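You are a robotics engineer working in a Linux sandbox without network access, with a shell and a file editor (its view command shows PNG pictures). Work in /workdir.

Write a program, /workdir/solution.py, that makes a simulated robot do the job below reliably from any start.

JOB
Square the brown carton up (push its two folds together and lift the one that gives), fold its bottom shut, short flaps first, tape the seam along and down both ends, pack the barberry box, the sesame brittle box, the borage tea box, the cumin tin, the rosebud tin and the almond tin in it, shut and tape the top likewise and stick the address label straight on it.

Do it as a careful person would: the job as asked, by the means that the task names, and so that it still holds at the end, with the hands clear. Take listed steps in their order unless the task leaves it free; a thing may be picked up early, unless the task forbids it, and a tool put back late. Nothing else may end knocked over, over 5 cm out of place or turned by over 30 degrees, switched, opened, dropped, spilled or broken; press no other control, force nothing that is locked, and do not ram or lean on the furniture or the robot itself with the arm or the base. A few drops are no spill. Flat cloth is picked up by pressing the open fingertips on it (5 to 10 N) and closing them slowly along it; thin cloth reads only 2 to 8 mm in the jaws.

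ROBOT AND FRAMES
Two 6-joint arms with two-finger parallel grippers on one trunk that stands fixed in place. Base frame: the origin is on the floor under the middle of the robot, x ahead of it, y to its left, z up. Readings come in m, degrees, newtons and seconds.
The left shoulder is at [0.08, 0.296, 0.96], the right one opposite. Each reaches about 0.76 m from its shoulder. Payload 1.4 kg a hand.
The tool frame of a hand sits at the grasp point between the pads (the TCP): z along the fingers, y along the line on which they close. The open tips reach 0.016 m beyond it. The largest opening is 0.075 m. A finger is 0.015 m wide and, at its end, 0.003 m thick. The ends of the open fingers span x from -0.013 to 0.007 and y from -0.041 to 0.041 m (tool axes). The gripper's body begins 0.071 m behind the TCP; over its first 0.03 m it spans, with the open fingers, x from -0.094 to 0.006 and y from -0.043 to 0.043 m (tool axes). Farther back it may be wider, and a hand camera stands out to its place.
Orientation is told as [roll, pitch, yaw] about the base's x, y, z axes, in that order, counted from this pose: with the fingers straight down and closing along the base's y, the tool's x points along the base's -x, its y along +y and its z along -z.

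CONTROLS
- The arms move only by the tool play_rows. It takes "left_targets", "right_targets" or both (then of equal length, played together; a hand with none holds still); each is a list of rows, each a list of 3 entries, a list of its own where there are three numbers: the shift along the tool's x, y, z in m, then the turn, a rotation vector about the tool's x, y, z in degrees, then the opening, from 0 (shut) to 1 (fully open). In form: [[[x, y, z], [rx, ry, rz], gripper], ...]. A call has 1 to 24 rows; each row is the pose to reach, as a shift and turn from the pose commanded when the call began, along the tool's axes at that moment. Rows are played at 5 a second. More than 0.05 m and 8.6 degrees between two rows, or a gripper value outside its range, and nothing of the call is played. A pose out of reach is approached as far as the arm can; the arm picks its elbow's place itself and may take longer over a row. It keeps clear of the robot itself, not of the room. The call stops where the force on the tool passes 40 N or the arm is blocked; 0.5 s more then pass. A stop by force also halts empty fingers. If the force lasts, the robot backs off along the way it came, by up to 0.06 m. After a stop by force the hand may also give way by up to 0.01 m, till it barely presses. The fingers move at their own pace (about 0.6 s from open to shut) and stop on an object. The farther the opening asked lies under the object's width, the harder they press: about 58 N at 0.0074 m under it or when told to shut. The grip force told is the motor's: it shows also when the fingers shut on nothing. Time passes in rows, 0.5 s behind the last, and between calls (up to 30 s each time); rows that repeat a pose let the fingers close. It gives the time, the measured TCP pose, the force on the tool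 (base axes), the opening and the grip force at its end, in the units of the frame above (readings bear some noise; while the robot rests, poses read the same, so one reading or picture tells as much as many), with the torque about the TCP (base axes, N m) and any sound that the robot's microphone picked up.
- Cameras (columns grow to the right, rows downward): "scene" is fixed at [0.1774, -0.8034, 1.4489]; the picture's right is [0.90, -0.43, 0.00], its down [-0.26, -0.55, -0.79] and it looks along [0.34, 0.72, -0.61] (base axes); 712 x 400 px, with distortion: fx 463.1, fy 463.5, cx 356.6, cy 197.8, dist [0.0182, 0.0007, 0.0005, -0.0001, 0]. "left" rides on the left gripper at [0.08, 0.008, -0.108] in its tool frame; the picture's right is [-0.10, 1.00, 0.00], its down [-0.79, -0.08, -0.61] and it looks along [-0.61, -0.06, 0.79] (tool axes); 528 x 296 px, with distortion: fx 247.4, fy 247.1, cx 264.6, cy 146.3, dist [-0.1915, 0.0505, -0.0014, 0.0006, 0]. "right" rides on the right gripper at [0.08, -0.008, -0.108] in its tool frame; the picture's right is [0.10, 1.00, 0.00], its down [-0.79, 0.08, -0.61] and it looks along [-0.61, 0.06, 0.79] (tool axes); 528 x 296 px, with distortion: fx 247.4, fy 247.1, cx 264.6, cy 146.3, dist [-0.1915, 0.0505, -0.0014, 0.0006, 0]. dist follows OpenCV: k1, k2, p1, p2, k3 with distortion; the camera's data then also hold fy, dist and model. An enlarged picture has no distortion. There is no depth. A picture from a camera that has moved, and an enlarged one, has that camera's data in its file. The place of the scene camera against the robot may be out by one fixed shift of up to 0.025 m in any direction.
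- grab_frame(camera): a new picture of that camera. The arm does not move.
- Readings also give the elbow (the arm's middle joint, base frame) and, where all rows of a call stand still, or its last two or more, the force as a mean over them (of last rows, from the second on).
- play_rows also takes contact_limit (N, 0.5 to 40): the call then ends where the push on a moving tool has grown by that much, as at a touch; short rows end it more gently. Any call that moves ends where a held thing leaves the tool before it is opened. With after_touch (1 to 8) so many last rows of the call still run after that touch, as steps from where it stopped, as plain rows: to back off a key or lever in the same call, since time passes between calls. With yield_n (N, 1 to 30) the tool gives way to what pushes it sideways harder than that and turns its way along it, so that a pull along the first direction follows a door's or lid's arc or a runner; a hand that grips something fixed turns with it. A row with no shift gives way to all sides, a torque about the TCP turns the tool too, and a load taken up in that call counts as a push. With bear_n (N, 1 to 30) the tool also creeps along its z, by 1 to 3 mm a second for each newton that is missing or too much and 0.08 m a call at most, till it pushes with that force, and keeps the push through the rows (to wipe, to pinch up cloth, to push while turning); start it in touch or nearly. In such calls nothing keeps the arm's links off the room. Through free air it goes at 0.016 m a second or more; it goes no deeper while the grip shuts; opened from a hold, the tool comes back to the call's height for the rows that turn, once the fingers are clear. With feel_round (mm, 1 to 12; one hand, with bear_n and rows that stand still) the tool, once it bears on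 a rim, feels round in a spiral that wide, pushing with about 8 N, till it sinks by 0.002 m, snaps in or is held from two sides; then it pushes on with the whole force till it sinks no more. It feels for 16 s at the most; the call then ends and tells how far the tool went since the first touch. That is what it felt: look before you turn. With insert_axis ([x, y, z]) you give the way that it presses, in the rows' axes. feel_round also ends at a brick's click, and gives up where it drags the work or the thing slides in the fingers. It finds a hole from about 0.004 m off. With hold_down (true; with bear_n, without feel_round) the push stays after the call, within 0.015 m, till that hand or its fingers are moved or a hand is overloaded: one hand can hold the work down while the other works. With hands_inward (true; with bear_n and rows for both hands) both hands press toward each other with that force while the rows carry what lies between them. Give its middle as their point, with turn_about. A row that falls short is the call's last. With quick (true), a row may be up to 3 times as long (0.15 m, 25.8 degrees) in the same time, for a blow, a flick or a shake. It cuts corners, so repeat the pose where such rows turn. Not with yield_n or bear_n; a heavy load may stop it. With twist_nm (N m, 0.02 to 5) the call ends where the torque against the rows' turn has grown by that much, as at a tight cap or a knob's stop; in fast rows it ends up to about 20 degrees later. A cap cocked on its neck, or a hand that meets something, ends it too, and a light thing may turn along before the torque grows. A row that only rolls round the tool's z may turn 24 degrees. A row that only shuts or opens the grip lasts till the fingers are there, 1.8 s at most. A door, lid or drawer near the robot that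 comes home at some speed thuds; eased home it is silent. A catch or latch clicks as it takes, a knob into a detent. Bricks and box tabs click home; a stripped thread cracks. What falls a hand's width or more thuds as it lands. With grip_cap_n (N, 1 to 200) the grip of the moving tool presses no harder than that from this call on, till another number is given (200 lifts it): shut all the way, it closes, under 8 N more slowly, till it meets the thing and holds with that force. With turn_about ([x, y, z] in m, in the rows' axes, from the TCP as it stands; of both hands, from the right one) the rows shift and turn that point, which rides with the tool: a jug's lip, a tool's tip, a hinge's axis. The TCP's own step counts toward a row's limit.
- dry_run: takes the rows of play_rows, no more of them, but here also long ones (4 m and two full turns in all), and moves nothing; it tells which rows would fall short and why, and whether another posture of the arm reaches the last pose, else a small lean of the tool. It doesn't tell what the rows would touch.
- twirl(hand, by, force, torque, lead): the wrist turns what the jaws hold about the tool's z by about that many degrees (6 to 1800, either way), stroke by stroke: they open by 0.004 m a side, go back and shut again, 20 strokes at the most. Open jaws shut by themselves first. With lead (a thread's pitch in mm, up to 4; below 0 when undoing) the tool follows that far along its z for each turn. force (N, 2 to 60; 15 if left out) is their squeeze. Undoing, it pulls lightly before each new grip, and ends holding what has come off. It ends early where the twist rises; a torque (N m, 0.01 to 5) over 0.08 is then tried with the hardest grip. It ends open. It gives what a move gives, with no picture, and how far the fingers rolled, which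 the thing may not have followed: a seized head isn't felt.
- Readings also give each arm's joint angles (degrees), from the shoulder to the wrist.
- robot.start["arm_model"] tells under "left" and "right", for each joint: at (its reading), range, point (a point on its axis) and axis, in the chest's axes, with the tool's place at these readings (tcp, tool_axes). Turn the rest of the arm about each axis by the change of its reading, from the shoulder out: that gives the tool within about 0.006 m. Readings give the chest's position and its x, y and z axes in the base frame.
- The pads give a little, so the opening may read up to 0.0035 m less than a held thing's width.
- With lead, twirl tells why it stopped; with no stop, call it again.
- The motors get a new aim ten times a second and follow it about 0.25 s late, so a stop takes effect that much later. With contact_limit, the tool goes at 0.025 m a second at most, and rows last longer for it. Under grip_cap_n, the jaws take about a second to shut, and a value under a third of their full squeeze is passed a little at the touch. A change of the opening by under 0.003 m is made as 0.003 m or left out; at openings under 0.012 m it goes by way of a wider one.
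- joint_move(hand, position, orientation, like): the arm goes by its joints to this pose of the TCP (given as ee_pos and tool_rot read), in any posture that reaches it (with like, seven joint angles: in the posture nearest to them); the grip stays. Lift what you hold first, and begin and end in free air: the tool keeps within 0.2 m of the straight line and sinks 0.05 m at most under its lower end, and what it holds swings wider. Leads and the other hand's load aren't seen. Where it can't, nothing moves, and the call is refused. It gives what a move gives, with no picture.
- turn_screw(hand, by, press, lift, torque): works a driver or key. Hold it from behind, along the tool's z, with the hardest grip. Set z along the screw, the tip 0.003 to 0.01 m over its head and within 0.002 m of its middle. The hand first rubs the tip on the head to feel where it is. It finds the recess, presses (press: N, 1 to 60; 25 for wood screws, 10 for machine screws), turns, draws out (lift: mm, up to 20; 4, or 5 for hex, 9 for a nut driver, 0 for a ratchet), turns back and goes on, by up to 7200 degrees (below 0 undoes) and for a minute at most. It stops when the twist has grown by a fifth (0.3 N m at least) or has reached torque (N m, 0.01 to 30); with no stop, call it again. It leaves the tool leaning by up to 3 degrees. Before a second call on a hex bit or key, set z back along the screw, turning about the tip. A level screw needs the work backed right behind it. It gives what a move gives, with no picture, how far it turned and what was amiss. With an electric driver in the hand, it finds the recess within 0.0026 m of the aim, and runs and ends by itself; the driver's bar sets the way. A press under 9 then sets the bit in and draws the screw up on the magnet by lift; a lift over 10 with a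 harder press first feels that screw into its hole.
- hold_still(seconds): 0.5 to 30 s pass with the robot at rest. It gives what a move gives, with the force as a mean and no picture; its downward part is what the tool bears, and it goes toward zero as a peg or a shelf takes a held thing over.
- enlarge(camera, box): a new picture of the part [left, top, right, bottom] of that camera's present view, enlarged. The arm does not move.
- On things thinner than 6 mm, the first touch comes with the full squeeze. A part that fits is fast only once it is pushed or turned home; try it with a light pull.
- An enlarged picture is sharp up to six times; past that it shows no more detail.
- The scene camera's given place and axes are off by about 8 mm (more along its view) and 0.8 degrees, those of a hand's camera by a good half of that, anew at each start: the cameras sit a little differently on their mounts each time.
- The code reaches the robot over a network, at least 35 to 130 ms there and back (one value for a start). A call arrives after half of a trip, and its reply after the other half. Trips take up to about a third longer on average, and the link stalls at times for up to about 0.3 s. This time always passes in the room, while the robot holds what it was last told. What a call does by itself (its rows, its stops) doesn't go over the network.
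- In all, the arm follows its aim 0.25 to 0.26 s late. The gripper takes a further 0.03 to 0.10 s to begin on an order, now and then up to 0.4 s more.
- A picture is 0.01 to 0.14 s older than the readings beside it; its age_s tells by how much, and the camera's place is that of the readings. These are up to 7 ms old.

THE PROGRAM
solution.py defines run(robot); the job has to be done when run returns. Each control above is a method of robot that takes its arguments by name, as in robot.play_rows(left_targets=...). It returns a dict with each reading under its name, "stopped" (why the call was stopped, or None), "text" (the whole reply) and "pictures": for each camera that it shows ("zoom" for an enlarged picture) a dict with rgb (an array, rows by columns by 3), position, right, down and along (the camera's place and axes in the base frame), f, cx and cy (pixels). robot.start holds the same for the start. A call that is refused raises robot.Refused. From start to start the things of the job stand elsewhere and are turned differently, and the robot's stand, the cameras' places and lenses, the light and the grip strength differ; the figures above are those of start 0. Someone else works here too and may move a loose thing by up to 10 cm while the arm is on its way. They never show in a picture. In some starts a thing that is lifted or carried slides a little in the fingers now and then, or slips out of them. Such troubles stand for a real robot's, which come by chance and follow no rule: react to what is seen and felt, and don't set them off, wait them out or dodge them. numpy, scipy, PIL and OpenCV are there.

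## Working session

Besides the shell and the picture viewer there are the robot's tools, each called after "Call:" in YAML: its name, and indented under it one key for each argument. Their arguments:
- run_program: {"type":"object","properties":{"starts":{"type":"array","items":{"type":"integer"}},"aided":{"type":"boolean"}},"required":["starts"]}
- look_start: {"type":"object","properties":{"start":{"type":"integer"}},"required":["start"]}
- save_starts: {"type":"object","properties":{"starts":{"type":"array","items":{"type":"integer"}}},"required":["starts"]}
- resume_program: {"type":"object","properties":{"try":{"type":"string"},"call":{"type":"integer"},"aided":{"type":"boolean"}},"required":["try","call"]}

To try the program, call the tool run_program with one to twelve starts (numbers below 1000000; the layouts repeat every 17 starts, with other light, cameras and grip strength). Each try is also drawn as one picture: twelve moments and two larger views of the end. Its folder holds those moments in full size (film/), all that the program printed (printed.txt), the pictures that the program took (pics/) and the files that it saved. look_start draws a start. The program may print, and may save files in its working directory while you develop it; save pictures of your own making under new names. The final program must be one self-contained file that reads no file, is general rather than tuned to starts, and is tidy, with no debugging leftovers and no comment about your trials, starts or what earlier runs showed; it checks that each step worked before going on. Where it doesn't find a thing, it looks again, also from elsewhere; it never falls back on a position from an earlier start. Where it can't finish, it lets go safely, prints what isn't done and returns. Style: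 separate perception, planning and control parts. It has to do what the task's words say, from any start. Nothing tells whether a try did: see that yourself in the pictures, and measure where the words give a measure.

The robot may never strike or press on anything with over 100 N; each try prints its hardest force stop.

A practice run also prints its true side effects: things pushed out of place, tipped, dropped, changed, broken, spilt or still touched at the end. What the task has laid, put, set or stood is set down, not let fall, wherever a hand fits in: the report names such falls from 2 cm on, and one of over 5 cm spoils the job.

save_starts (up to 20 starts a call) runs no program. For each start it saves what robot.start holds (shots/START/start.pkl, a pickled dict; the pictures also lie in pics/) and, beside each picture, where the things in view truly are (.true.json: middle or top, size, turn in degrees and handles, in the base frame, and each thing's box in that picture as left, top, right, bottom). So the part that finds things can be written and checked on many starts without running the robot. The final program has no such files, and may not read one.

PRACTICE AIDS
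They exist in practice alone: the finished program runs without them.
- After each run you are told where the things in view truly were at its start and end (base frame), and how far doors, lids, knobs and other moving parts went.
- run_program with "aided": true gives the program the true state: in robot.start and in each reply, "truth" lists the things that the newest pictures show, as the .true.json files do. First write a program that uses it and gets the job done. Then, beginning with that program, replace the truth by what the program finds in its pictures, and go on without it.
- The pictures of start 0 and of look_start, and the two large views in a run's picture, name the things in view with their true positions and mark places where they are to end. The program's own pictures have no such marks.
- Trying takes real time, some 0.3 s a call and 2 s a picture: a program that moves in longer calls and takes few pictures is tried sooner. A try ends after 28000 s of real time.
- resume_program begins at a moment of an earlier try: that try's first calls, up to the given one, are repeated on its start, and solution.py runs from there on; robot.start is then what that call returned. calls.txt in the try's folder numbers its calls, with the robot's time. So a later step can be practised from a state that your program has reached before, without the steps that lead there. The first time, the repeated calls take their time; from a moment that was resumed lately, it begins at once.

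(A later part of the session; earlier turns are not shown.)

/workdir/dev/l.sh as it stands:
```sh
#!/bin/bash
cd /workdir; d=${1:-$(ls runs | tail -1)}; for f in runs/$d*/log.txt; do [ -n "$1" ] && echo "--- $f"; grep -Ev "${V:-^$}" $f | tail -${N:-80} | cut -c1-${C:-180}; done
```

```bash
cd /workdir && cat src/e_moves.py src/f_control.py
```

```text
# ======================================================================================
# Planning: the hands' poses for each piece of work
# ======================================================================================

def leaning(camera_side, *leans):
    """Fingers down, then the hand's top tipped toward each (direction, degrees) in turn."""
    axes = tool_axes(-Z, camera_side)
    for direction, degrees in leans:
        axes = turn(cross(Z, direction), degrees) @ axes
    return axes


def between(a, b, count):
    """Even steps from a to b, without a itself."""
    return [a + (b - a) * (k + 1) / count for k in range(count)]


def way_in(arm, p, by=0.075):
    """Poses from clear above a grip down to it."""
    return [relaxed(arm, shifted(backed(p, by * 0.4), Z * by * 0.6)), relaxed(arm, shifted(backed(p, by * 0.2), Z * by * 0.3), 2), p]


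# Boxes and tins

# Along and across the carton, height over the table; the hand's tilt, lean and twist; the grip's offset.
# The wrist clears the flaps only over the far row, so the carton is turned half round after the first two.
BERTHS = {
    "sesame brittle box": (0.034, 0.032, 0.013, 18, 20, 6, -0.004),
    "almond tin": (-0.058, 0.032, 0.014, 26, 18, 10, 0),
    "barberry box": (0.034, 0.032, 0.015, 19, 20, 4, 0),
    "borage tea box": (-0.058, 0.032, 0.015, 23, 19, 6, -0.008),
    "rosebud tin": (-0.004, -0.03, 0.043, 1, 14, 1, 0),
    "cumin tin": (0.005, 0.033, 0.049, 2, 16, 1, 0),
}


def good_grip(name, spin, tilt, offset=0.0, depth=0.022):
    """A tool pose in a good's frame; a positive tilt raises the camera's side."""
    side = level(spin)
    return at_tips(side * offset + Z * (GOODS[name].half[2] - depth), leaning(side, (-side, tilt)))


def spins_of(name):
    return range(0, 360, 30 if GOODS[name].round else 180)


def width_of(name):
    return 2 * GOODS[name].half[1]


def packing_grip(name, spin):
    return good_grip(name, spin, BERTHS[name][3], BERTHS[name][6], 0.017)


def fetching_grips(name):
    """Pairs of a grip and the tool pose to close in, handiest first. A good turns to fit the jaws as they close."""
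    options = []
    for spin, tilt, lean, twist in itertools.product(spins_of(name), (0, -18, 18, -35, 30, -47), (0, 18, -18), (0, 18, -18)):
        if not (GOODS[name].round and (lean or twist)):
            grip = good_grip(name, spin, tilt, 0.006 * sind(tilt))
            askew = turned_about(turned_about(grip, tips_of(grip), level(spin), lean), tips_of(grip), Z, twist)
            options.append((abs(tilt) + 2 * abs(lean) + 2 * abs(twist), grip, askew))
    return [option[1:] for option in sorted(options, key=lambda option: option[0])]


def berth(carton, name, leaned=True):
    """A good's place in the carton: as it is let go, leaning clear of the wall, or as it then rests."""
    along, across, height, _, lean, twist, _ = BERTHS[name]
    end, row = np.sign(along), np.sign(across)
    axes = turn(Z, heading(carton.u * end) - row * end * twist) @ turn(X, -row * end * lean * leaned)
    lowest = GOODS[name].moved(pose(axes=axes)).corners()[:, 2].min()
    return pose(vec(*(carton.centre + carton.u * along + carton.v * across)[:2], TABLE + height - lowest - 0.006 * (not leaned)), axes)


def way_into_carton(arm, carton, name):
    """From above the carton's middle line down to a berth."""
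    p = berth(carton, name) @ packing_grip(name, 0)
    across, lean = BERTHS[name][1], BERTHS[name][4] * np.sign(BERTHS[name][1])
    way = []
    for height, early in ((0.235, 1), (0.18, 1), (0.135, 1), (0.1, 0.45)):
        straight = turned_about(p, tips_of(p), cross(Z, carton.v), lean * early)
        way.append(relaxed(arm, shifted(straight, Z * (TABLE + height - tips_of(p)[2]) - carton.v * across * early), 3))
    return way + [shifted(p, Z * 0.008), p]


# The carton's places for each piece of work: x, y and the heading of its length.
SHORT_SPOT, LONG_SPOT, PACKING_SPOT, LABEL_SPOT = (0.43, 0.0, 95), (0.455, 0.0, 150), (0.42, 0.08, 57), (0.45, 0.07, 195)


def carton_way(carton, x, y, degrees, count, shear=None):
    """The carton at even steps from where it stands to another place."""
    now = vec(*carton.centre[:2], heading(carton.u), carton.shear)
    goal = vec(x, y, degrees, shear or carton.shear)
    return [Carton.standing(*values, carton.flaps.values(), carton.foot) for values in [now, *between(now, goal, count)]]


# The flat carton

def fold_pushers(carton, leans=(38, 30), pitches=(0, 0), offset=0.0, angle=0.0, spare=0.0):
    """Shut hands at the two folds of a carton on its side that has opened by an angle."""
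    u, front = carton.u, vec(*carton.wall("front")[0][:2], TABLE) + carton.up * offset
    angle = max(angle, carton.shear if carton.shear > 3.5 else 2)
    points = (front + u * (0.114 + spare) + Z * 0.0022,
              front - u * (0.114 + spare + Carton.WIDTH * cosd(angle)) + Z * Carton.WIDTH * sind(angle))
    pitches = pitches[0], pitches[1] + max(0, angle - 30) * 0.2
    return {hand: at_tips(point, leaning(carton.up, (carton.up, pitch), (SIDE[hand] * u, lean)))
            for hand, point, lean, pitch in zip(HANDS, points, leans, pitches)}


def lifting_grip(carton, hand, lean, dip=28):
    """A hand round the upper bottom flap of a carton on its side."""
    away, inward = -carton.up, -SIDE[hand] * carton.u
    axes = tool_axes((away * cosd(dip) - Z * sind(dip)) * cosd(lean) + inward * sind(lean), -inward)
    return pose(carton.on_flap("back", 0, 0.042)[0] - Z * 0.012, axes)


def standing_up(carton, hand, lean):
    """The way of the lifting grip that stands the tube on its other end."""
    away, start = -carton.up, lifting_grip(carton, hand, lean)[:3, 3]
    return [pose(vec(*start[:2], TABLE + z) + away * far, lifting_grip(carton, hand, lean, dip)[:3, :3])
            for far, z, dip in ((0, 0.195, 60), (0.02, 0.245, 85), (0.06, 0.25, 92), (0.1, 0.25, 92), (0.115, 0.238, 90), (0.11, 0.233, 90))]


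# Flaps

def flap_pinch(carton, side, end, along=0.008, pitch=32):
    """Fingers round an upright flap, the hand's top and camera toward one end of that flap."""
    toward = end * (carton.w if side in HANDS else carton.u)
    return pose(carton.on_flap(side, 0, 0.066)[0] + toward * along, leaning(toward, (toward, pitch)))


def on_outer_face(carton, side, angle, reach, along, axes, width, force=0.0):
    """The aim of a hand whose outer fingertip pushes on a flap's outer face."""
    point, normal = carton.on_flap(side, angle, reach)
    point = point + along + normal * Carton.CARD / 2
    outer = axes[:, 1] * np.sign(axes[:, 1] @ carton.wall(side)[1])
    return Aim(at_tips(point - outer * max(width / 2, 0.002), axes), -normal * force, point)


def short_fold(carton, hand, angle, width, force):
    lean, pitch = np.interp(angle, (0, 12, 30, 70, 130), (0, -5, 8, 14, 8)), np.interp(angle, (20, 80), (32, 21))
    axes = leaning(-carton.v, (-carton.v, pitch), (SIDE[hand] * carton.u, lean))
    return on_outer_face(carton, hand, angle, 0.053, 0, axes, width, force)


def back_pinch(carton, angle=0):
    """The left hand round the left end of the back flap."""
    point, normal = carton.on_flap("back", angle, 0.051)
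    axes = leaning(carton.u, (carton.u, 68), (carton.v, -angle))
    return at_tips(point + carton.u * 0.087, axes)


def back_press(carton, lean, width):
    """The left hand on the shut back flap; opened, it lies on both long flaps."""
    return on_outer_face(carton, "back", 90, 0.053, carton.u * 0.085, leaning(carton.u, (carton.u, 35), (carton.v, lean)), width).pose


def short_span(carton):
    """The right hand, wide open, pressing both short flaps down."""
    return at_tips(carton.lid() - carton.v * 0.022 - Z * 0.017, leaning(-carton.v, (-carton.v, 25)))


def long_push(carton, side, angle, force=0.0):
    """The shut right hand pushing a long flap with its fingertips."""
    point, normal = carton.on_flap(side, angle, 0.059)
    if side == "back":
        along, axes = -0.015, leaning(-carton.v, (-carton.v, 30))
    else:
        along, axes = 0.045, leaning(carton.u, (carton.u, -22), (-carton.v, 40))
    return Aim(at_tips(point + carton.u * along + normal * 0.004, axes), -normal * force)


def lid_anchor(carton):
    """The shut left hand on the back flap, out of the gun's way."""
    return at_tips(carton.lid() + carton.v * 0.055 + Z * 0.002, tool_axes(-Z - level(heading(carton.u) - 50), carton.u))


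def carrying_pinches():
    """Ways for one hand to lead the open carton by a flap: hand, flap, end and pitch."""
    return [(hand, side, end, pitch) for pitch in (15, 30, 0) for side in Carton.SIDES[::-1] for hand in HANDS for end in (1, -1)]


# The shut carton

def wall_pushers(point, across, pitch, half, spare=0.0):
    """Shut hands on two opposite walls; across is the heading from the right hand to the left one."""
    u, near = level(across), level(across + 90)
    return {hand: at_tips(point + SIDE[hand] * u * (half + spare), leaning(near, (near, pitch), (SIDE[hand] * u, 35))) for hand in HANDS}


def quarter_turn(start, across, end, lever, pitches):
    """Rows of (point, heading, pitch) for the hands to tip the carton away. lever: from its far lower edge, back and up."""
    rows, apex = [], math.degrees(math.atan2(*lever))
    for share in np.linspace(0, 1, 9):
        tipped = min((pitches[0] - pitches[1]) * share, apex)
        point = start + (vec(0.37, end[1], 0) - start) * share
        point[2] = TABLE + lever[0] * sind(tipped) + lever[1] * cosd(tipped) + 0.014 * (share > 0)
        rows.append((point, across + (90 - across) * min(1, share * 1.5), pitches[0] + (pitches[1] - pitches[0]) * share))
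    return rows + [(point, 90, pitches[1]) for point in between(rows[-1][0], vec(*end, TABLE + lever[0]), 4)]


# The tape gun

ROLLER = 0.012
SEAM_END = Carton.LENGTH / 2 + Carton.CARD + ROLLER
TAB = 0.055
CARRYING_GRIPS = [pose((along, 0.034, -0.002), leaning(-X, (-X, tilt))) for along, tilt in ((-0.215, 0), (-0.21, 10), (-0.219, -8))]
TAPING_GRIP = pose((-0.185, 0.034, -0.002), leaning(X, (-X, 20)))


def gun_at(carton, along, height, lean):
    """The gun head down, its roller's middle along the seam and over the lid, its handle leaning ahead."""
    x, y = -Z * cosd(lean) - carton.u * sind(lean), Z * sind(lean) - carton.u * cosd(lean)
    return pose(carton.lid() + carton.u * along + Z * height, np.column_stack([x, y, cross(x, y)]))


def tape_track():
    """For each stretch of the tape, rows of (along, height, lean, push along, push down)."""
    end, low = SEAM_END, -TAB
    up = [(-end, z, 0, 5.5, 0) for z in (low, *between(low, -0.008, 4))]
    over = [(-end, 0.002, 0, 3, 0), (-end + 0.003, 0.012, 0, 1, 0), (-end + 0.013, 0.017, 0, 0, 0), (-end + 0.024, 0.015, 0, 0, 1)]
    first = [(along, ROLLER, 0, 0, 9) for along in (-end + 0.026, *between(-end + 0.026, 0, 6))]
    second = [(along, ROLLER, min(54, along * 600), 0, 8) for along in between(0, end - 0.026, 7)]
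    round_ = [(end - 0.016, 0.014, 54, 0, 1), (end - 0.002, 0.014, 54, 0, 0), (end + 0.005, -0.002, 54, 0, 0),
              (end + 0.005, -0.017, 54, 0, 0), (end, -0.019, 54, -2, 0)]
    down = [(end, z, 52, -5.5, 0) for z in (-0.02, *between(-0.02, low - 0.003, 3))]
    return up + over + first, second + round_ + down


def cutting(lean):
    """The row in which the gun, tipped back, brings its blade to the end wall."""
    return SEAM_END - ROLLER + max(ROLLER, 0.0256 * cosd(lean) - 0.012 * sind(lean)), -TAB - 0.003, lean, -5.5, 0


# The label

def label_grip(side, dip=20):
    """A tool pose in the label's frame, round its free end."""
    return at_tips(vec(-0.037, 0, 0), tool_axes(X * cosd(dip) - Z * sind(dip), Y * side))


def label_lowered(place, side, height, dip=25):
    """The grip as the hanging label is lowered to its place, far end first."""
    slack = 0.094 - math.sqrt(0.094 ** 2 - min(height, 0.055) ** 2)
    return shifted(place @ label_grip(side, dip), Z * (height + 0.003) + place[:3, 0] * slack)


def label_press(place, along, across=0.0):
    left = place[:3, 1]
    return at_tips(apply(place, (along, across, 0.001)), leaning(left, (left, 35)))


# ======================================================================================
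# Control: the two hands, in true poses and wanted forces
# ======================================================================================

FULL_OPENING = 0.075
PARKED = {"left": vec(50, -20, 110, 60, 0, 0), "right": vec(-85, -20, 110, 60, 0, 0)}


class Held:
    """A thing in a hand: its place in the tool frame, and its weight."""

    def __init__(self, name, place, weight=0.0, middle=(0, 0, 0)):
        self.name, self.place, self.weight, self.middle = name, place, weight, apply(place, middle)
        self.balls = balls_of(solids_of(name, place))


class Hands:
    def __init__(self, robot, world):
        self.robot, self.world = robot, world
        self.arms = {hand: Arm(hand) for hand in HANDS}
        self.held = dict.fromkeys(HANDS)
        self.grip = dict.fromkeys(HANDS, 1.0)
        self.trim = {hand: np.zeros(6) for hand in HANDS}
        self.sense = {hand: np.zeros(6) for hand in HANDS}
        self.ordered, self.aims, self.angles, self.sounds = {}, {}, {}, []
        self.take(robot.start)

    # Readings

    def take(self, reply):
        self.reply = {key: value for key, value in reply.items() if key != "pictures"}
        self.sounds += [line for line in reply.get("text", "").splitlines() if line.startswith("heard")]
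        for hand in HANDS:
            q = joints_for(hand, self.read_pose(hand))[0]
            change = q - self.angles.get(hand, q)
            self.sense[hand] = np.where(np.abs(change) > 0.3, np.sign(change), self.sense[hand])
            self.angles[hand] = q

    def read_pose(self, hand):
        return pose(self.reply[hand + "_ee_pos"], from_angles(*self.reply[hand + "_tool_rot"]))

    def slack(self, hand):
        """How far the links are from their readings, but for the fixed offsets."""
        loads = self.loads(hand, self.aims[hand]) if hand in self.aims else ()
        return self.arms[hand].give(self.angles[hand] + self.arms[hand].offsets, loads) - GEAR_LAG * self.sense[hand]

    def joints(self, hand):
        return self.angles[hand] + self.arms[hand].offsets + self.slack(hand)

    def pose(self, hand):
        return self.arms[hand].pose_at(self.joints(hand))

    def width(self, hand):
        return self.reply[hand + "_grip_width"]

    def loads(self, hand, aim):
        held = self.held[hand]
        return [(aim.force, aim.point)] + ([(Z * held.weight, apply(aim.pose, held.middle))] if held else [])

    def balls(self, hand):
        return arm_balls(self.arms[hand], self.joints(hand), self.width(hand), self.held[hand] and self.held[hand].balls)

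    def space(self, hand, *without, width=None, alone=False):
        width = self.width(hand) if width is None else width
        other = None if alone else self.balls(OTHER[hand])
        return Space(self.arms[hand], width, self.world.solids(*without), other, self.held[hand] and self.held[hand].balls)

    # Movements

    def resync(self, hand):
        """Order the hand to where it is, so that the ordered pose is known again."""
        here = self.read_pose(hand)
        self.ordered[hand], self.trim[hand] = here, np.zeros(6)
        self.aims[hand] = Aim(self.pose(hand))
        try:
            self.take(self.robot.joint_move(hand=hand, position=here[:3, 3].tolist(), orientation=to_angles(here[:3, :3]).tolist()))
        except self.robot.Refused:
            pass

    def play(self, rows, grips=None, **options):
        """Play ordered poses, given as one list for each hand that moves."""
        self.grip.update(grips or {})
        count = max(map(len, rows.values()))
        rows = {hand: poses + poses[-1:] * (count - len(poses)) for hand, poses in rows.items()}
        for first in range(0, count, 24):
            targets = {}
            for hand, poses in rows.items():
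                steps = [inverse(self.ordered[hand]) @ p for p in poses[first:first + 24]]
                targets[hand + "_targets"] = [[s[:3, 3].tolist(), turn_vector(s).tolist(), float(self.grip[hand])] for s in steps]
            try:
                self.take(self.robot.play_rows(**targets, **options))
            except self.robot.Refused as refusal:
                raise Trouble(f"a move was refused ({refusal})") from None
            reason = self.reply["stopped"] or next((line for line in self.reply["text"].splitlines() if "short" in line), None)
            if reason:
                for hand in rows:
                    self.resync(hand)
                raise Trouble(f"a move ended early ({reason})")
            self.ordered.update({hand: poses[first:first + 24][-1] for hand, poses in rows.items()})

    def order(self, hand, aim):
        q = self.arms[hand].order(aim.pose, self.loads(hand, aim)) + self.trim[hand]
        within = np.clip(q, JOINT_LOW + 0.7, JOINT_HIGH - 0.7)
        if np.abs(q - within).max() > 5 or self.arms[hand].joints(aim.pose)[1] < -5:
            raise Trouble(f"the {hand} hand cannot reach where it is needed")
        return arm_frames(hand, within)[1]

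    def move(self, step=0.02, grips=None, options=None, **paths):
        """Take each named hand straight through its poses or aims; lists of one length keep in step."""
        paths = {hand: [a if isinstance(a, Aim) else Aim(a) for a in (way if isinstance(way, list) else [way])]
                 for hand, way in paths.items()}
        count = max(map(len, paths.values()))
        orders = {hand: [self.ordered[hand]] + [self.order(hand, aim) for aim in way + way[-1:] * (count - len(way))]
                  for hand, way in paths.items()}
        rows = {hand: [] for hand in paths}
        for k in range(count):
            gaps = [gap(way[k], way[k + 1]) for way in orders.values()]
            parts = max(1, *[math.ceil(max(far / step, angle / min(7.5, 500 * step))) for far, angle in gaps])
            for hand, way in orders.items():
                rows[hand] += [within_limits(hand, blend(way[k], way[k + 1], (n + 1) / parts)) for n in range(parts)]
        self.aims.update({hand: way[-1] for hand, way in paths.items()})
        self.play(rows, grips, **(options or {}))

    def settle(self, *hands, within=0.0012):
        """Make up for the joints' friction at the present aims, in free air."""
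        for _ in range(3):
            off = [hand for hand in hands if np.linalg.norm(self.lag(hand)) > within]
            if not off:
                break
            for hand in off:
                self.trim[hand] += 0.8 * (self.arms[hand].joints(self.aims[hand].pose)[0] - self.joints(hand))
            self.move(**{hand: self.aims[hand] for hand in off})

    def lag(self, hand):
        """From the point of the present aim as it is to where it should be."""
        aim = self.aims[hand]
        return aim.point - apply(self.pose(hand) @ inverse(aim.pose), aim.point)

    def set_grip(self, squeeze=None, **widths):
        """Open or shut to widths in metres; squeeze caps the grip force."""
        rows = {hand: [self.ordered[hand]] for hand in widths}
        self.play(rows, {hand: min(1.0, width / FULL_OPENING) for hand, width in widths.items()},
                  **({"grip_cap_n": squeeze} if squeeze else {}))
        if squeeze:
            self.play({hand: poses * 3 for hand, poses in rows.items()})

    def travel(self, hand, goal, width=None):
        """Go through free air to a pose or to joint angles, and open to a width on the way."""
        arm = self.arms[hand]
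        start, goal = self.joints(hand), goal if goal.ndim == 1 else arm.joints(goal)[0]
        space = self.space(hand, width=max(self.width(hand), width or 0))
        route = space.route(start, goal) or space.route(start, goal, 0.012)
        if route is None:
            raise Trouble(f"the {hand} arm finds no way")
        self.trim[hand], rows = np.zeros(6), [self.ordered[hand]]
        for q in route:
            fine = [self.order(hand, Aim(arm.pose_at(start + (q - start) * share)))
                    for share in np.linspace(0, 1, 3 + int(np.abs(q - start) @ JOINT_REACH / 0.01))]
            for p, following in zip(fine, fine[1:]):
                far, angle = gap(rows[-1], following)
                if far > (0.025 if self.held[hand] else 0.04) or angle > 7:
                    rows += spaced(rows[-1], p)
            rows += spaced(rows[-1], fine[-1]) + [fine[-1]]
            start = q
        self.aims[hand] = Aim(arm.pose_at(goal))
        self.play({hand: rows[1:]}, None if width is None else {hand: min(1.0, width / FULL_OPENING)})

    def arrive(self, width, step=0.02, **ways):
        """Travel to the first of some poses, go straight on through the others, and settle."""
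        for hand, way in ways.items():
            self.travel(hand, way[0], width)
        self.move(step, **{hand: way[1:] for hand, way in ways.items()})
        self.settle(*ways)

    def take_hold(self, what, thickness, squeeze, *hands):
        self.set_grip(squeeze, **dict.fromkeys(hands, 0))
        self.check_hold(what, thickness, *hands)

    def check_hold(self, what, thickness, *hands):
        if any(abs(self.width(hand) - thickness) > min(0.005, thickness * 0.6) for hand in hands):
            raise Trouble(f"the {what} is not in the fingers")

    def park(self, *hands):
        for hand in hands:
            if np.abs(self.joints(hand) - PARKED[hand]).max() > 3:
                self.travel(hand, PARKED[hand])


def spaced(a, b):
    far, angle = gap(a, b)
    parts = max(1, math.ceil(max(far / 0.045, angle / 8)))
    return [blend(a, b, (n + 1) / parts) for n in range(parts)]


def within_limits(hand, p):
    return arm_frames(hand, np.clip(joints_for(hand, p)[0], JOINT_LOW + 0.7, JOINT_HIGH - 0.7))[1]
```

```bash
cd /workdir && cat src/b_things.py; cat dev/x_run.py dev/harness.py
```

```text
# ======================================================================================
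# The things of the job, as boxes and drums
# ======================================================================================

TABLE, TABLE_WIDTH, TABLE_DEPTH = 0.74, 1.295, 0.6


class Trouble(Exception):
    """A step did not turn out as it should."""


class Solid:
    """A box or an upright drum, with the colour that its outline is known by."""

    def __init__(self, place, half, colour=None, round_=False):
        self.place, self.half, self.colour, self.round = place, np.asarray(half, float), colour, round_

    def moved(self, p):
        return Solid(p @ self.place, self.half, self.colour, self.round)

    def corners(self, shrink=0.0):
        return apply(self.place, (UNIT_DRUM if self.round else UNIT_BLOCK) * (self.half - shrink))

    def hides(self, eye, points):
        """Whether the box round this solid lies between an eye and each point."""
        into = inverse(self.place)
        start = apply(into, eye)
        crossings = (np.array([-self.half, self.half]) - start)[:, None] / (apply(into, points) - start + 1e-12)
        enter, leave = crossings.min(0).max(1), crossings.max(0).min(1)
        return (enter < leave + 0.02) & (enter < 0.99)


UNIT_BLOCK, UNIT_DRUM = block(-np.ones(3), np.ones(3)), drum(0, 0, 1, -1, 1)


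def slab(low, high, colour=None):
    return Solid(pose(np.add(low, high) / 2), np.subtract(high, low) / 2, colour)


GOODS = {
    "barberry box": Solid(pose(), (0.042, 0.025, 0.018), "red"),
    "sesame brittle box": Solid(pose(), (0.045, 0.024, 0.015), "yellow"),
    "borage tea box": Solid(pose(), (0.036, 0.023, 0.02), "purple"),
    "cumin tin": Solid(pose(), (0.025, 0.025, 0.019), "green", True),
    "rosebud tin": Solid(pose(), (0.026, 0.026, 0.02), "pink", True),
    "almond tin": Solid(pose(), (0.027, 0.027, 0.02), "blue", True),
}

# The gun's frame: from its roller's middle, x away from the handle, y toward the roll.
GUN, LABEL = "tape gun", "address label"
GUN_HEIGHT, GUN_WEIGHT, GUN_MIDDLE = 0.03, 4.4, vec(-0.125, 0.045, 0)
ROLL = vec(-0.1064, 0.061, 0)
LABEL_HEIGHT = 0.075
FEEDER = slab((-0.033, -0.06, -LABEL_HEIGHT), (0.086, 0.06, -0.003))
SHAPES = {name: [solid] for name, solid in GOODS.items()}
SHAPES[GUN] = [
    Solid(pose(ROLL + Z * 0.0235), (0.0376, 0.0376, 0.0025), "red", True),
    slab((-0.2975, 0.023, -0.018), (-0.1655, 0.045, 0.016), "red"),
    Solid(pose(ROLL - Z * 0.004), (0.0545, 0.0545, 0.025), None, True),
    slab((-0.03, -0.012, -0.03), (0.012, 0.028, 0.026)),
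    slab((-0.17, -0.005, -0.03), (-0.03, 0.05, -0.024)),
]
SHAPES[LABEL] = [slab((-0.057, -0.038, -0.0005), (0.057, 0.038, 0.0005), "white"), FEEDER]


def solids_of(name, place):
    return [solid.moved(place) for solid in SHAPES[name]]


def middle_of(name, place):
    return apply(place, GUN_MIDDLE) if name == GUN else place[:3, 3]


class Carton:
    """A tube of four walls. Its frame: x to the back wall, y to the left wall, z to the end being worked on."""

    SIDES = ("left", "right", "front", "back")
    LENGTH, WIDTH, CARD, FLAP = 0.22, 0.15, 0.004, 0.076

    def __init__(self, place, shear=90.0, flaps=(0, 0, 0, 0), foot=0.0):
        self.place, self.shear, self.foot = place, shear, foot
        self.flaps = dict(zip(self.SIDES, flaps))
        self.v, self.u, self.up, self.centre = place[:3].T
        self.w = -self.u * cosd(shear) + self.v * sind(shear)

    @classmethod
    def standing(cls, x, y, degrees, shear=90.0, flaps=(0, 0, 0, 0), foot=0.0):
        """On its lower flaps (foot 0) or on its shut end (foot 90), its length headed by degrees."""
        return cls(lying(x, y, degrees - 90, TABLE + (0.0525 if foot else 0.1265)), shear, flaps, foot)

    @classmethod
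    def on_side(cls, x, y, degrees, shear):
        """Lying on the front wall, whose middle is at x, y, with the bottom flaps toward the robot."""
        u = level(degrees)
        centre = vec(x, y, TABLE + cls.CARD) + (Z * sind(shear) - u * cosd(shear)) * cls.WIDTH / 2
        return cls(pose(centre, np.column_stack([Z, u, cross(Z, u)])), shear)

    def opened(self, shear):
        return self.on_side(*self.wall("front")[0][:2], heading(self.u), shear)

    def but(self, place=None, shear=None, **flaps):
        flaps = {**self.flaps, **flaps}
        return Carton(self.place if place is None else place, shear or self.shear, [flaps[s] for s in self.SIDES], self.foot)

    def wall(self, side):
        """A wall's middle, its outward normal, its half width and its half height."""
        sign = 1 if side in ("left", "back") else -1
        if side in HANDS:
            outward, middle, sizes = sign * cross(self.up, self.w), sign * self.u * self.LENGTH / 2, (self.WIDTH / 2, 0.047)
        else:
            outward, middle, sizes = sign * self.v, sign * self.w * self.WIDTH / 2, (self.LENGTH / 2, 0.0505)
        return (self.centre + middle + outward * self.CARD / 2, outward, *sizes)

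    def on_flap(self, side, angle, reach):
        """A point in the middle of an upper flap folded by angle, and that flap's outward normal."""
        middle, outward, _, height = self.wall(side)
        along = self.up * cosd(angle) - outward * sind(angle)
        return middle + self.up * height + along * reach, outward * cosd(angle) + self.up * sind(angle)

    def lid(self):
        """The middle of the upper end's surface when it is shut."""
        return self.centre + self.up * 0.0525

    def solids(self):
        def plate(middle, along, normal, width, length):
            return Solid(pose(middle, np.column_stack([cross(along, normal), along, normal])), (width, length, self.CARD / 2), "brown")

        result = []
        for side in self.SIDES:
            middle, outward, width, height = self.wall(side)
            result.append(plate(middle, self.up, outward, width + 0.001, height))
            for up, angle in ((self.up, self.flaps[side]), (-self.up, self.foot)):
                along = up * cosd(angle) - outward * sind(angle)
                normal = outward * cosd(angle) + up * sind(angle)
                result.append(plate(middle + up * height + along * self.FLAP / 2, along, normal, width - 0.003, self.FLAP / 2))
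        return result


class World:
    """What is known of the table and the things on it."""

    def __init__(self):
        self.places, self.packed, self.gun_home = {}, [], None
        self.carton = None
        self.outline = None
        self.fixed = [slab((0.15, -1, 0), (1.2, 1, TABLE + 0.08)), slab((0.62, -0.4, 0), (1.2, 0.5, 1.08))]

    def solids(self, *without):
        loose = [s for name, place in self.places.items() if name not in without for s in solids_of(name, place)]
        return self.fixed + loose + (self.carton.solids() if self.carton and "carton" not in without else [])

    def room_on_table(self, points):
        return depth_inside(self.outline, np.atleast_2d(points)[:, :2]).min()


def hand_parts(width):
    """The corners of a hand's convex parts in the tool frame, for an opening in metres."""
    profile = [(-8, 2, 16), (6, 2, 16), (-40, 16, -24), (-62, 22, -39), (-95, 23, -50), (6, 23, -45), (-95, 23, -62), (6, 23, -62)]
    fingers = [np.array([(x, side * (width * 500 + y * outer), z) for x, y, z in profile for outer in (0, 1)]) / 1000
               for side in (-1, 1)]
    return fingers + [block((-0.095, -0.043, -0.085), (0.008, 0.043, -0.06))]


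def box_skin(low, high, step):
    axes = [np.linspace(a, b, max(2, round((b - a) / step) + 1)) for a, b in zip(low, high)]
    points = np.stack(np.meshgrid(*axes), -1).reshape(-1, 3)
    points = points[np.any((points == low) | (points == high), axis=1)]
    return np.column_stack([points, np.zeros(len(points))])


@functools.lru_cache(None)
def hand_balls(millimetres):
    """A hand as rows of (x, y, z, radius) in the tool frame, for an opening."""
    rows = []
    for z in np.linspace(16, -60, 11):
        rear, thick = np.interp(-z, [-16, 24, 39, 50], [-8, -40, -62, -95]), min(23, 2 + 21 * (16 - z) / 61)
        rows += [(x, side * (millimetres / 2 + t), z, 0) for x in np.linspace(rear, 6, max(2, int((6 - rear) / 14) + 1))
                 for side in (-1, 1) for t in (0, thick)]
    motor = [(-44, 0, z, 28) for z in (-100, -120, -140)]
    camera = [(x, 0, -120, 6) for x in range(-10, 80, 12)] + [(92, 0, -115, 18)]
    return np.vstack([rows, box_skin((-95, -41, -85), (6, 41, -62), 16), motor, camera]) / 1000


WRIST_BALLS = np.array([(-76, 0, 7, 31), (-75, 0, -58, 24), (0, 0, 0, 30), (0, 20, -74, 33), (0, -20, -74, 33)]) / 1000
LINK_BALLS = 16


def put(p, balls):
    return np.column_stack([apply(p, balls[:, :3]), balls[:, 3]])


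def balls_of(solids):
    rows = []
    for solid in solids:
        if solid.round:
            skin = np.column_stack([np.vstack([UNIT_DRUM, UNIT_DRUM[::2] * (1, 1, 0)]) * solid.half, np.zeros(72)])
        else:
            skin = box_skin(-solid.half, solid.half, 0.018)
        rows.append(put(solid.place, skin))
    return np.vstack(rows)


def arm_balls(arm, q, width, carried=None):
    """A whole arm as balls; the last LINK_BALLS rows are its upper arm and forearm."""
    points, tool = arm_frames(arm.hand, q)
    link, side = unit(points[3] - points[2]), level(q[0] + 90)
    hand = hand_balls(round(width * 200) * 5)
    shares = np.linspace(0, 0.92, LINK_BALLS // 2)[:, None]
    links = [np.column_stack([points[k] + (points[k + 1] - points[k]) * shares, shares * 0 + radius])
             for k, radius in enumerate((0.042, 0.033))]
    return put(arm.stand, np.vstack([put(tool, hand if carried is None else np.vstack([carried, hand])),
                                     put(pose(points[3], np.column_stack([cross(side, link), side, link])), WRIST_BALLS), *links]))

import copy
EYES = None
def snap(tag, point=None, radius=0.2, cams=()):
    """debug picture from the scene camera, and from hands"""
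    W = EYES.hands.world
    point = point if point is not None else (W.carton.centre if W.carton else vec(0.42, 0, 0.82))
    ims = [cv2.resize(v.rgb, (528, 296)) for v in [EYES.scene_at(point, radius)] + [EYES.view(c) for c in cams]]
    cv2.imwrite(f'snap_{ROBOT.calls:04d}_{tag}.jpg', np.hstack(ims)[:, :, ::-1])
def carton_err(c):
    t = TRUTH.get('brown carton')
    if not t or c is None: return ''
    w = min((c.wall(s)[0] - t['centre'] for s in ('front', 'back')), key=np.linalg.norm)
    return f"err {mm(w)} {wrap(heading(c.u) - t['yaw'], 180):.1f}d"
def keep(tag, views, solids, extra):
    sheet([overlay(v, solids, size=300) for v in views[-4:]], min(4, len(views)), f'ov_{ROBOT.calls:04d}_{tag}.jpg')
    vs = [copy.copy(v) for v in views]
    for v in vs: v.classes = None
    dump((vs, EYES.hands.world, EYES.calibration, EYES.white, dict(TRUTH), extra), f'fit_{ROBOT.calls:04d}_{tag}.pkl')
_fit_carton, _spot = Eyes.fit_carton, Eyes.spot
def fit_carton(s, shape, guess, spread, views, *a, **k):
    before, fit = s.hands.world.carton, None
    try: fit = _fit_carton(s, shape, guess, spread, views, *a, **k); return fit
    finally:
        c = s.hands.world.carton; keep('carton', views, c.solids(), (before, guess, spread))
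        if fit: log('FIT', mm(fit.values[:2]), np.round(fit.values[2:], 1), 'moved', mm(fit.values[:2] - guess[:2]), f'n{fit.count} s{fit.share:.2f}', carton_err(c))
def spot(s, name, views, *a, **k):
    W = s.hands.world; before = W.places.get(name); ok = _spot(s, name, views, *a, **k)
    if name in W.places: keep(name[:4], views, solids_of(name, W.places[name]), (name, before))
    log('SPOT', ok, errs(W, TRUTH, [name])); return ok
Eyes.fit_carton, Eyes.spot = fit_carton, spot
def run(robot):
    global ROBOT, EYES
    ROBOT = robot = Proxy(robot)
    if RESUME:
        H, E, k0, robot.calls = undump(zlib.decompress(base64.b64decode(RESUME))); H.robot = robot; H.take(robot.start)
    else:
        H = Hands(robot, World()); E = Eyes(H); k0 = 0
    EYES = E
    if 'before' in globals(): before(H, E)
    for k, (name, step) in list(enumerate(steps_of(H, E)))[k0:STOP]:
        log('==', k, name, f't={robot.clock:.0f}')
        try: step()
        except Exception as e:
            log('FAIL', k, repr(e), '>'.join(f'{x.name}:{x.lineno}' for x in traceback.extract_tb(e.__traceback__)[1:]))
            snap('fail', radius=0.25, cams=HANDS); dump((H, E), 'fail.pkl'); break
        if k == 0: log(errs(H.world, TRUTH))
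        E2 = copy.copy(E); E2.overview = copy.copy(E.overview); slim(E2); E2.overview.screens = []
        dump((H, E2, k + 1, robot.calls), f'ck{k + 1}.pkl')
    if 'after' in globals(): after(H, E)


# ---- development harness
import pickle, builtins, base64, zlib, traceback, time
np.set_printoptions(precision=4, suppress=True, linewidth=170, legacy='1.25')
_log = open('log.txt', 'w')
TRUTH = {}
class Proxy:
    def __init__(s, robot): s._r = robot; s.Refused = robot.Refused; s.start = robot.start; s.calls = 0; s.clock = robot.start.get('clock', 0); s.note(s.start)
    def note(s, r):
        for t in r.pop('truth', []): TRUTH[t['name']] = t
        s.clock = r.get('clock', s.clock); s.calls += r is not s.start; return r
    def __getattr__(s, n): return lambda **k: s.note(getattr(s._r, n)(**k))
    def __reduce__(s): return (int, ())
ROBOT = None
def log(*a): builtins.print(f'[{ROBOT.calls}]', *[np.round(x, 3) if isinstance(x, (float, np.ndarray)) else x for x in a], file=_log, flush=True)
def mm(v): return '(' + ' '.join(f'{x:.0f}' if abs(x) > 9.9 else f'{x:.1f}' for x in np.ravel(v) * 1000) + ')'
def dump(x, name):
    import io
    class P(pickle.Pickler):
        def persistent_id(s, o): return o.__name__ if isinstance(o, type) and globals().get(o.__name__) is o and o.__module__ == __name__ else None
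    b = io.BytesIO(); P(b).dump(x); open(name, 'wb').write(b.getvalue())
def undump(data):
    import io
    class U(pickle.Unpickler):
        def persistent_load(s, n): return globals()[n]
    return U(io.BytesIO(data)).load()
def tname(n): return {GUN:'red tape gun','carton':'brown carton'}.get(n,n)
def errs(W,T,names=None):
    out=[]
    for n in names or (*GOODS,GUN,LABEL,'carton'):
        t=T.get(tname(n))
        if n=='carton':
            if W.carton is None: out.append('carton MISSING'); continue
            p=W.carton.wall('front')[0]; y=heading(W.carton.u)-180
        elif n not in W.places: out.append(n[:4]+' MISSING'); continue
        else: P=W.places[n]; p=apply(P,(-.1425,.0515,0)) if n==GUN else P[:3,3]; y=heading(P[:3,0])-90*(n==LABEL)
        if t: out.append(f"{n[:4]} {(p-t['centre'])[0]*1e3:.0f},{(p-t['centre'])[1]*1e3:.0f}"+('' if 'tin' in n else f",{wrap(y-t['yaw'],180):.1f}d"))
    return ' | '.join(out)
def slim(E):
    v=E.overview; v.rgb=v.rgb[:0].reshape(0,v.rgb.shape[1],3); v.open=None; v.classes=0
def overlay(v,solids,box=None,size=330,found=True):
    im=v.rgb.copy(); px=v.project(corners_of(solids)); c=(px.min(0)+px.max(0))/2; h=max(20,(px.max(0)-px.min(0)).max()*.6); k=size/(2*h)
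    im=cv2.warpAffine(im,np.array([[k,0,size/2-k*c[0]],[0,k,size/2-k*c[1]]]),(size,size),flags=cv2.INTER_CUBIC)
    f=lambda p:tuple(np.clip((p-c)*k+size/2,-9999,9999).round().astype(int).tolist())
    rows=outline(v,solids,5); C=corners_of(solids)
    for r in rows:
        p=v.project(C[int(r[0])]+(C[int(r[1])]-C[int(r[0])])*r[2])[0]; cv2.circle(im,f(p),1,(0,255,0) if r[6] else (0,255,255),-1)
        if r[6] and found: cv2.line(im,f(p),f(p+r[3:5]*(r[5]-p@r[3:5])),(255,0,255),1)
    return im
def sheet(ims,n=4,name='view/a.png'):
    ims=list(ims); ims+=[ims[0]*0]*(-len(ims)%n); cv2.imwrite(name,np.vstack([np.hstack(ims[i:i+n]) for i in range(0,len(ims),n)])[:,:,::-1])
def snap(*a, **k): pass
```

```bash
cd /workdir && cat src/d_plan.py src/g_eyes.py; V='twist|push|relea|back|FIT|shear|fold' N=40 dev/l.sh 071
```

```text
# ======================================================================================
# Planning: clearance, routes through free air, places to look from
# ======================================================================================

BODY = [slab((-0.2, -0.45, 0), (0.172, 0.45, 0.89))] + [
    Solid(pose(base), (0.07, 0.07, 0.07), round_=True) for base in ARM_BASE.values()]
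JOINT_REACH = np.radians(vec(0.55, 0.55, 0.42, 0.26, 0.2, 0.14))  # metres of movement per degree, at the most
CAMERA_IN_TOOL = vec(0.08, 0, -0.108)


class Obstacles:
    def __init__(self, solids):
        into = np.array([inverse(s.place) for s in solids])
        self.turns, self.shifts = into[:, :3, :3].transpose(0, 2, 1), into[:, None, :3, 3]
        self.halves, self.round = np.array([s.half for s in solids])[:, None], np.array([s.round for s in solids])

    def distance(self, balls):
        local = np.abs(balls[:, :3] @ self.turns + self.shifts)
        local[self.round, :, 0] = np.hypot(local[self.round, :, 0], local[self.round, :, 1])
        local[self.round, :, 1] = 0
        beyond = local - self.halves
        return np.min(np.sqrt(np.sum(np.maximum(beyond, 0) ** 2, axis=2)) + np.minimum(beyond.max(2), 0) - balls[:, 3])


BODY_OBSTACLES = Obstacles(BODY)


def balls_apart(a, b):
    return np.min(distance.cdist(a[:, :3], b[:, :3]) - a[:, 3:] - b[:, 3])


class Space:
    """The room that one arm has among the things, the robot's body and the other arm."""

    def __init__(self, arm, width, solids, other, carried=None):
        self.arm, self.width, self.other, self.carried = arm, width, other, carried
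        self.obstacles = Obstacles(solids)

    def clearance(self, q):
        balls = arm_balls(self.arm, q, self.width, self.carried)
        wrist_out = (balls[-LINK_BALLS - 3, :3] - ARM_BASE[self.arm.hand]) @ level(q[0])
        least = min(self.obstacles.distance(balls), BODY_OBSTACLES.distance(balls[:-LINK_BALLS]), wrist_out - 0.04)
        return least if self.other is None else min(least, balls_apart(balls, self.other) - 0.005)

    def ease(self, poses, enough=0.02):
        """How comfortably the tool takes these poses: 1 is ample, under 0 is not at all."""
        joints = [self.arm.joints(p) for p in poses]
        least = min(1.0, min(margin - 1 for _, margin in joints) / 10)
        return least if least < 0 else min(least, min(self.clearance(q) for q, _ in joints) / enough)

    def route(self, start, goal, wanted=0.025):
        """Joint angles to pass through, or None."""
        ends = [(q, min(wanted, self.clearance(q)) - 0.003) for q in (start, goal)]

        def span(a, b):
            return np.abs(a - b) @ JOINT_REACH

        def advance(a, b):
            """The farthest free point from a toward b."""
            length, gone, reached = span(a, b), 0.0, a
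            while True:
                q = a + (b - a) * min(1.0, gone / max(length, 1e-9))
                spare = self.clearance(q) - min(wanted, *[least + 0.12 * span(q, end) for end, least in ends])
                if spare < 0:
                    return reached
                if gone >= length:
                    return b
                reached, gone = q, gone + spare + 0.008

        if advance(start, goal) is goal:
            return [goal]
        random = np.random.default_rng(0)
        low, high = JOINT_LOW + self.arm.offsets + 4, JOINT_HIGH + self.arm.offsets - 4
        trees = [[(start, None)], [(goal, None)]]
        for attempt in range(1500):
            ours, theirs = trees[attempt % 2], trees[1 - attempt % 2]
            around = ours[random.integers(len(ours))][0]
            target = np.clip(around + random.normal(size=6) * vec(20, 20, 20, 25, 25, 25) * random.uniform(0.2, 1.5), low, high)
            if target[2] < 25:
                continue
            near = min(ours, key=lambda node: span(node[0], target))
            q = advance(near[0], target)
            if span(q, near[0]) < 0.015:
                continue
            ours.append((q, near))
            near = min(theirs, key=lambda node: span(node[0], q))
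            if advance(near[0], q) is q:
                path = branch(ours[-1])[::-1] + branch(near)
                return shortened(path[::-1] if attempt % 2 else path, advance)[1:]
        return None


def branch(node):
    return [] if node is None else [node[0]] + branch(node[1])


def shortened(path, advance):
    result, k = [path[0]], 0
    while k < len(path) - 1:
        k = next((j for j in range(len(path) - 1, k + 1, -1) if advance(path[k], path[j]) is path[j]), k + 1)
        result.append(path[k])
    return result


class Aim:
    """A true tool pose, and a force to exert there (at the fingertips, unless a point is given)."""

    def __init__(self, p, force=(0, 0, 0), point=None):
        self.pose, self.force, self.point = p, np.asarray(force, float), tips_of(p) if point is None else point


def ease_of(arms, ways, solids, width, enough=0.02, carried=None):
    """Space.ease for the poses of one hand, or of both in step."""
    least = min(Space(arms[hand], width, solids, None, carried).ease(poses, enough) for hand, poses in ways.items())
    if least > 0 and len(ways) == 2:
        balls = [[arm_balls(arms[hand], arms[hand].joints(p)[0], width) for p in ways[hand]] for hand in HANDS]
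        least = min(least, min(map(balls_apart, *balls)) / 0.02)
    return least


def best_of(options, score, what, enough=1.0):
    """The first option that scores enough, or else the best one, which has to score over 0."""
    top, choice = 0, None
    for option in options:
        value = score(option)
        if value > top:
            top, choice = value, option
        if top >= enough:
            break
    if choice is None:
        raise Trouble(f"there is no room for {what}")
    return choice


def relaxed(arm, p, wanted=5):
    """The pose, pitched forward about its TCP as far as the wrist needs."""
    side = level(arm.joints(p)[0][0] + 90)
    for degrees in range(0, 60, 3):
        pitched = turned_about(p, p[:3, 3], side, -degrees)
        if arm.joints(pitched)[1] >= wanted:
            return pitched
    return p


def backed(p, by):
    return shifted(p, -p[:3, 2] * by)


def at_tips(point, axes):
    """The tool pose with the fingertips at a point."""
    return pose(point - axes[:, 2] * 0.016, axes)


def tips_of(p):
    return p[:3, 3] + p[:3, 2] * 0.016


def camera_on(target, sight, range_, roll):
    """The tool pose whose camera sees a target along a line of sight, just past the fingers."""
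    axes = tool_axes(sight, level(heading(sight) + 90) * sind(roll) - Z * cosd(roll) - level(heading(sight)) * cosd(roll)) @ turn(Y, 19)
    return pose(target - unit(sight) * range_ - axes @ CAMERA_IN_TOOL, axes)


def viewpoint(space, target, range_, bearing, dip):
    """A free pose to look at a target from, as near as can be to the given bearing and dip."""
    options = []
    for db, dd, dr, roll in itertools.product(range(-60, 61, 15), range(-30, 31, 10), (0, -0.05, 0.05), range(-90, 91, 45)):
        if 10 <= dip + dd < 90:
            cost = abs(db) / 30 * cosd(dip) + abs(db) / 200 + abs(dd) / 20 + abs(dr) * 12 + abs(roll) / 200
            options.append((cost, level(bearing + db) * cosd(dip + dd) - Z * sind(dip + dd), range_ + dr, roll))
    for _, sight, far, roll in sorted(options, key=lambda option: option[0]):
        p = camera_on(target, sight, far, roll)
        if space.ease([p], 0.05) > 0.5:
            return p
    raise Trouble("there is no place to look from")


# ======================================================================================
# Looking: taking pictures, and the first survey
# ======================================================================================

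# Postures high over the table that show all of it, and move every joint widely.
TOUR = {
    "left": [(32, -34, 157, 21, -50, 94), (23, 10, 151, -77, -53, 81), (-24, -42, 128, 59, 50, 93), (-25, -6, 128, 31, 58, 101),
             (-47, 0, 125, 27, 56, 97), (-46, 22, 108, 68, 71, 44), (-51, 9, 117, 23, 26, 12), (-55, 54, 47, 76, 39, -96),
             (-54, 22, 100, 55, 24, -102), (-34, -51, 124, 67, -9, -101), (-41, -49, 134, 64, 18, -84), (6, -2, 162, -28, -73, -101),
             (12, 33, 99, 67, -67, -59), (33, 35, 74, 60, -30, 32), (44, 22, 95, 53, -32, 56), (43, -4, 103, 67, -27, 43)],
    "right": [(-39, 22, 85, 77, 27, -34), (-41, 30, 83, 70, 52, -44), (-5, 37, 99, 28, 70, 89), (36, 16, 74, 67, 12, 108),
              (43, 4, 124, -24, -16, 105), (42, -42, 120, 76, -3, 72), (30, -31, 152, 10, 3, -41), (53, -5, 154, 11, -72, -83),
              (21, 15, 111, 51, -60, -78), (49, 33, 103, 57, -73, -66), (43, 10, 87, 77, -42, -70), (7, 30, 86, 51, 38, -83),
              (-38, 2, 151, -41, 72, -107), (-28, 25, 139, -69, 64, -76), (-6, -17, 136, 20, 8, 6), (-13, -47, 120, 74, 42, 58)],
}


def arm_parts(arm, q, width):
    """The corners of the convex parts of an arm."""
    points, tool = arm_frames(arm.hand, q)
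    ball = np.vstack([np.eye(3), -np.eye(3), UNIT_BLOCK / math.sqrt(3)]) * 1.1
    wrist = arm_balls(Arm(arm.hand), q, 0)[-LINK_BALLS - len(WRIST_BALLS):-LINK_BALLS]
    camera = apply(tool, [(-0.01, 0, -0.12), (0.092, 0, -0.115)])
    parts = [apply(tool, part) for part in hand_parts(width)]
    parts += [np.vstack([points[k] + ball * 0.045, points[k + 1] + ball * 0.045]) for k in (0, 1)]
    parts += [np.vstack([row[:3] + ball * row[3] for row in wrist] + [apply(tool, (-0.044, 0, -0.09)) + ball * 0.03]),
              np.vstack([camera[0] + ball * 0.008, camera[1] + ball * 0.008]), camera[1] + ball * 0.025]
    return [apply(arm.stand, part) for part in parts]


class Eyes:
    def __init__(self, hands):
        self.hands, self.calibration, self.white, self.overview = hands, Calibration(), {}, None

    def view(self, camera, box=None):
        robot, hands = self.hands.robot, self.hands
        reply = robot.grab_frame(camera=camera) if box is None else robot.enlarge(camera=camera, box=box)
        view = View(camera, reply["pictures"][camera if box is None else "zoom"])
        view.robot = {hand: (hands.angles[hand] + hands.slack(hand), hands.width(hand)) for hand in HANDS}
        if camera in HANDS:
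            view.joints, view.mount = view.robot[camera][0], inverse(hands.read_pose(camera)) @ view.told
        elif box is None:
            self.overview = view
        return self.finish(view)

    def finish(self, view):
        """Set a view's place, screens and colours by what is known now."""
        view.place = self.calibration.place(view)
        parts = []
        for hand, (q, width) in view.robot.items():
            arm = self.calibration.arms[hand]
            parts += arm_parts(arm, q + arm.offsets, width)[:3 if hand == view.camera else None]
        view.screen(parts)
        if view.classes is None and view.camera in self.white:
            view.develop(self.white[view.camera])
        return view

    def scene_at(self, point, radius):
        """The scene camera's view of what lies round a point, enlarged."""
        whole = self.overview
        whole.place = self.calibration.place(whole)
        middle, half = whole.project(point)[0], radius * whole.focal[0] / max(0.1, whole.local(point)[0, 2])
        half = np.minimum(whole.size * max(half / whole.size[1], 1 / 12), (whole.size - 1) / 2)
        middle = np.clip(middle, half, whole.size - 1 - half)
        return self.view("scene", [int(v) for v in (*(middle - half), *(middle + half))])

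    def tour(self):
        views = [self.view("scene")] + [self.scene_at(vec(0.45, y, TABLE), 0.2) for y in (-0.35, 0, 0.35)]
        for hand in HANDS:
            for posture in TOUR[hand]:
                self.hands.travel(hand, vec(*posture), 0)
                views.append(self.view(hand))
            self.hands.park(hand)
        return views

    def adopt(self, calibration, views):
        self.calibration = calibration
        self.hands.arms = calibration.arms
        for view in views:
            self.finish(view)

    def survey(self, views):
        """Calibrate on the tour's views and fill the world with what they show."""
        world, matches = self.hands.world, Matches(views)
        self.adopt(self.calibration.by_features(views, matches), views)
        self.white = {camera: table_colour([v for v in views if v.camera == camera]) for camera in HANDS + ("scene",)}
        close = [view for view in map(self.finish, views) if view.camera in HANDS]
        for reaches in ((10, 6), (5, 4, 3), ()):
            world.outline = find_table(close)
            self.find_all(close)
            shapes = [(solids_of(name, place), place[:3, 3]) for name, place in world.places.items()]
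            shapes += [(world.carton.solids(), world.carton.centre)] if world.carton else []
            for reach in reaches:
                self.adopt(self.calibration.by_outlines(views, matches, shapes, reach), views)
        world.fixed = [slab((world.outline[:, 0].min() - 0.01, -1, 0), (1.2, 1, TABLE))]
        world.fixed += find_tall_things(matches.points(self.calibration.places(views)), world.outline)

    def find_all(self, views):
        """Look for every thing that is not known yet, and fit the others anew."""
        world = self.hands.world
        world.carton = find_flat_carton(views, self.free_cells("carton"))
        for name in (GUN, LABEL, *GOODS):
            place = find_thing(name, views, self.free_cells(name), world.solids(name, "carton")[2:], 0.22)
            if place is not None:
                world.places[name] = place

    # Looking again as the work goes on

    def view_from(self, hand, point, range_=0.33, dip=55, swing=0):
        """Take a hand to where it sees a point, and look."""
        bearing = heading(point - ARM_BASE[hand]) + swing
        self.hands.travel(hand, viewpoint(self.hands.space(hand), point, range_, bearing, dip))
        return self.view(hand)

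    def spot(self, name, views):
        """Fit a loose thing where it was, or seek it anywhere in the views; whether it was found."""
        world = self.hands.world
        others = world.solids(name)[1:]
        if name in world.places:
            place, fit = fit_thing(name, world.places[name], views, (0.01, 0.01, 8), others, reaches=(0.012, 0.008, 0.005))
            if fit.good(0.7):
                world.places[name] = place
                return True
        place = find_thing(name, views, self.free_cells(name), others, 0.55)
        if place is not None:
            world.places[name] = place
        return place is not None

    def free_cells(self, name):
        """The cells of the table where a thing may be, which leaves out things of like colour."""
        world = self.hands.world
        area = cells_in(world.outline, -0.02)
        if name in GOODS and GUN in world.places:
            for solid in solids_of(GUN, world.places[GUN])[1:3]:
                area &= ~cells_near(solid.place[:3, 3], solid.half.max() + 0.005)
        if name in GOODS and LABEL in world.places:
            area &= ~cells_near(apply(world.places[LABEL], X * 0.026), 0.08)
        return area

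    def seek(self, name, hand):
        """Look for a thing from more and more places."""
        views = []
        last = self.hands.world.places.get(name, pose((0.42, 0.3 * SIDE[hand], TABLE)))
        middle = vec(*middle_of(name, last)[:2], TABLE)
        for who, point, range_, swing in ((hand, middle, 0.3, 0), (hand, middle, 0.36, 40), (hand, middle, 0.36, -40),
                                          (hand, vec(0.45, 0.1 * SIDE[hand], TABLE), 0.4, 0),
                                          (hand, vec(0.45, 0.45 * SIDE[hand], TABLE), 0.4, 0)):
            views.append(self.view_from(who, point, range_, 65, swing))
            if self.spot(name, views):
                return
        raise Trouble(f"the {name} is not to be seen")

    def fit_carton(self, shape, guess, spread, views):
        """Fit the carton as shape(*values) gives it, from the guess or from places round it."""
        world = self.hands.world
        others = world.solids("carton")[1:]
        best = None
        for step in ((0, 0), (0.04, 0), (-0.04, 0), (0, 0.04), (0, -0.04), (0.07, 0.07), (0.07, -0.07), (-0.07, 0.07), (-0.07, -0.07)):
            start = np.array(guess, float)
            start[:2] += step
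            fit = Fit(lambda values: shape(*values).solids(), start, spread, views, (0.04, 0.025, 0.015, 0.008, 0.005), others)
            best = fit if best is None or fit.count > best.count else best
            if best.good(0.7):
                break
        if not best.good(0.5):
            raise Trouble("the carton is not as it should be")
        world.carton = shape(*best.values)
        return best

    def views_of_carton(self):
        """A view from each hand in turn, and one from the scene camera with both hands away."""
        views, centre = [], self.hands.world.carton.centre
        self.hands.park("right")
        for hand in HANDS:
            views.append(self.view_from(hand, centre, 0.4, 48))
            self.hands.park(hand)
        return views + [self.scene_at(centre, 0.19)]

    def carton_on_side(self, views, shear=None, doubt=0.5):
        carton = self.hands.world.carton
        guess = (*carton.wall("front")[0][:2], heading(carton.u), shear or carton.shear)
        return self.fit_carton(Carton.on_side, guess, (0.03, 0.03, 10, doubt), views)

    def carton_standing(self, views, shear=0.1, flaps=(0.1, 0.1, 0.1, 0.1), spread=(0.03, 0.03, 10)):
        """shear and flaps tell by how many degrees these may differ from what is known."""
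        carton = self.hands.world.carton
        guess = (*carton.centre[:2], heading(carton.u), carton.shear, *carton.flaps.values())
        return self.fit_carton(lambda x, y, degrees, angle, *angles: Carton.standing(x, y, degrees, angle, angles, carton.foot),
                               guess, (*spread, shear, *flaps), views)
--- runs/071_start13/log.txt
```

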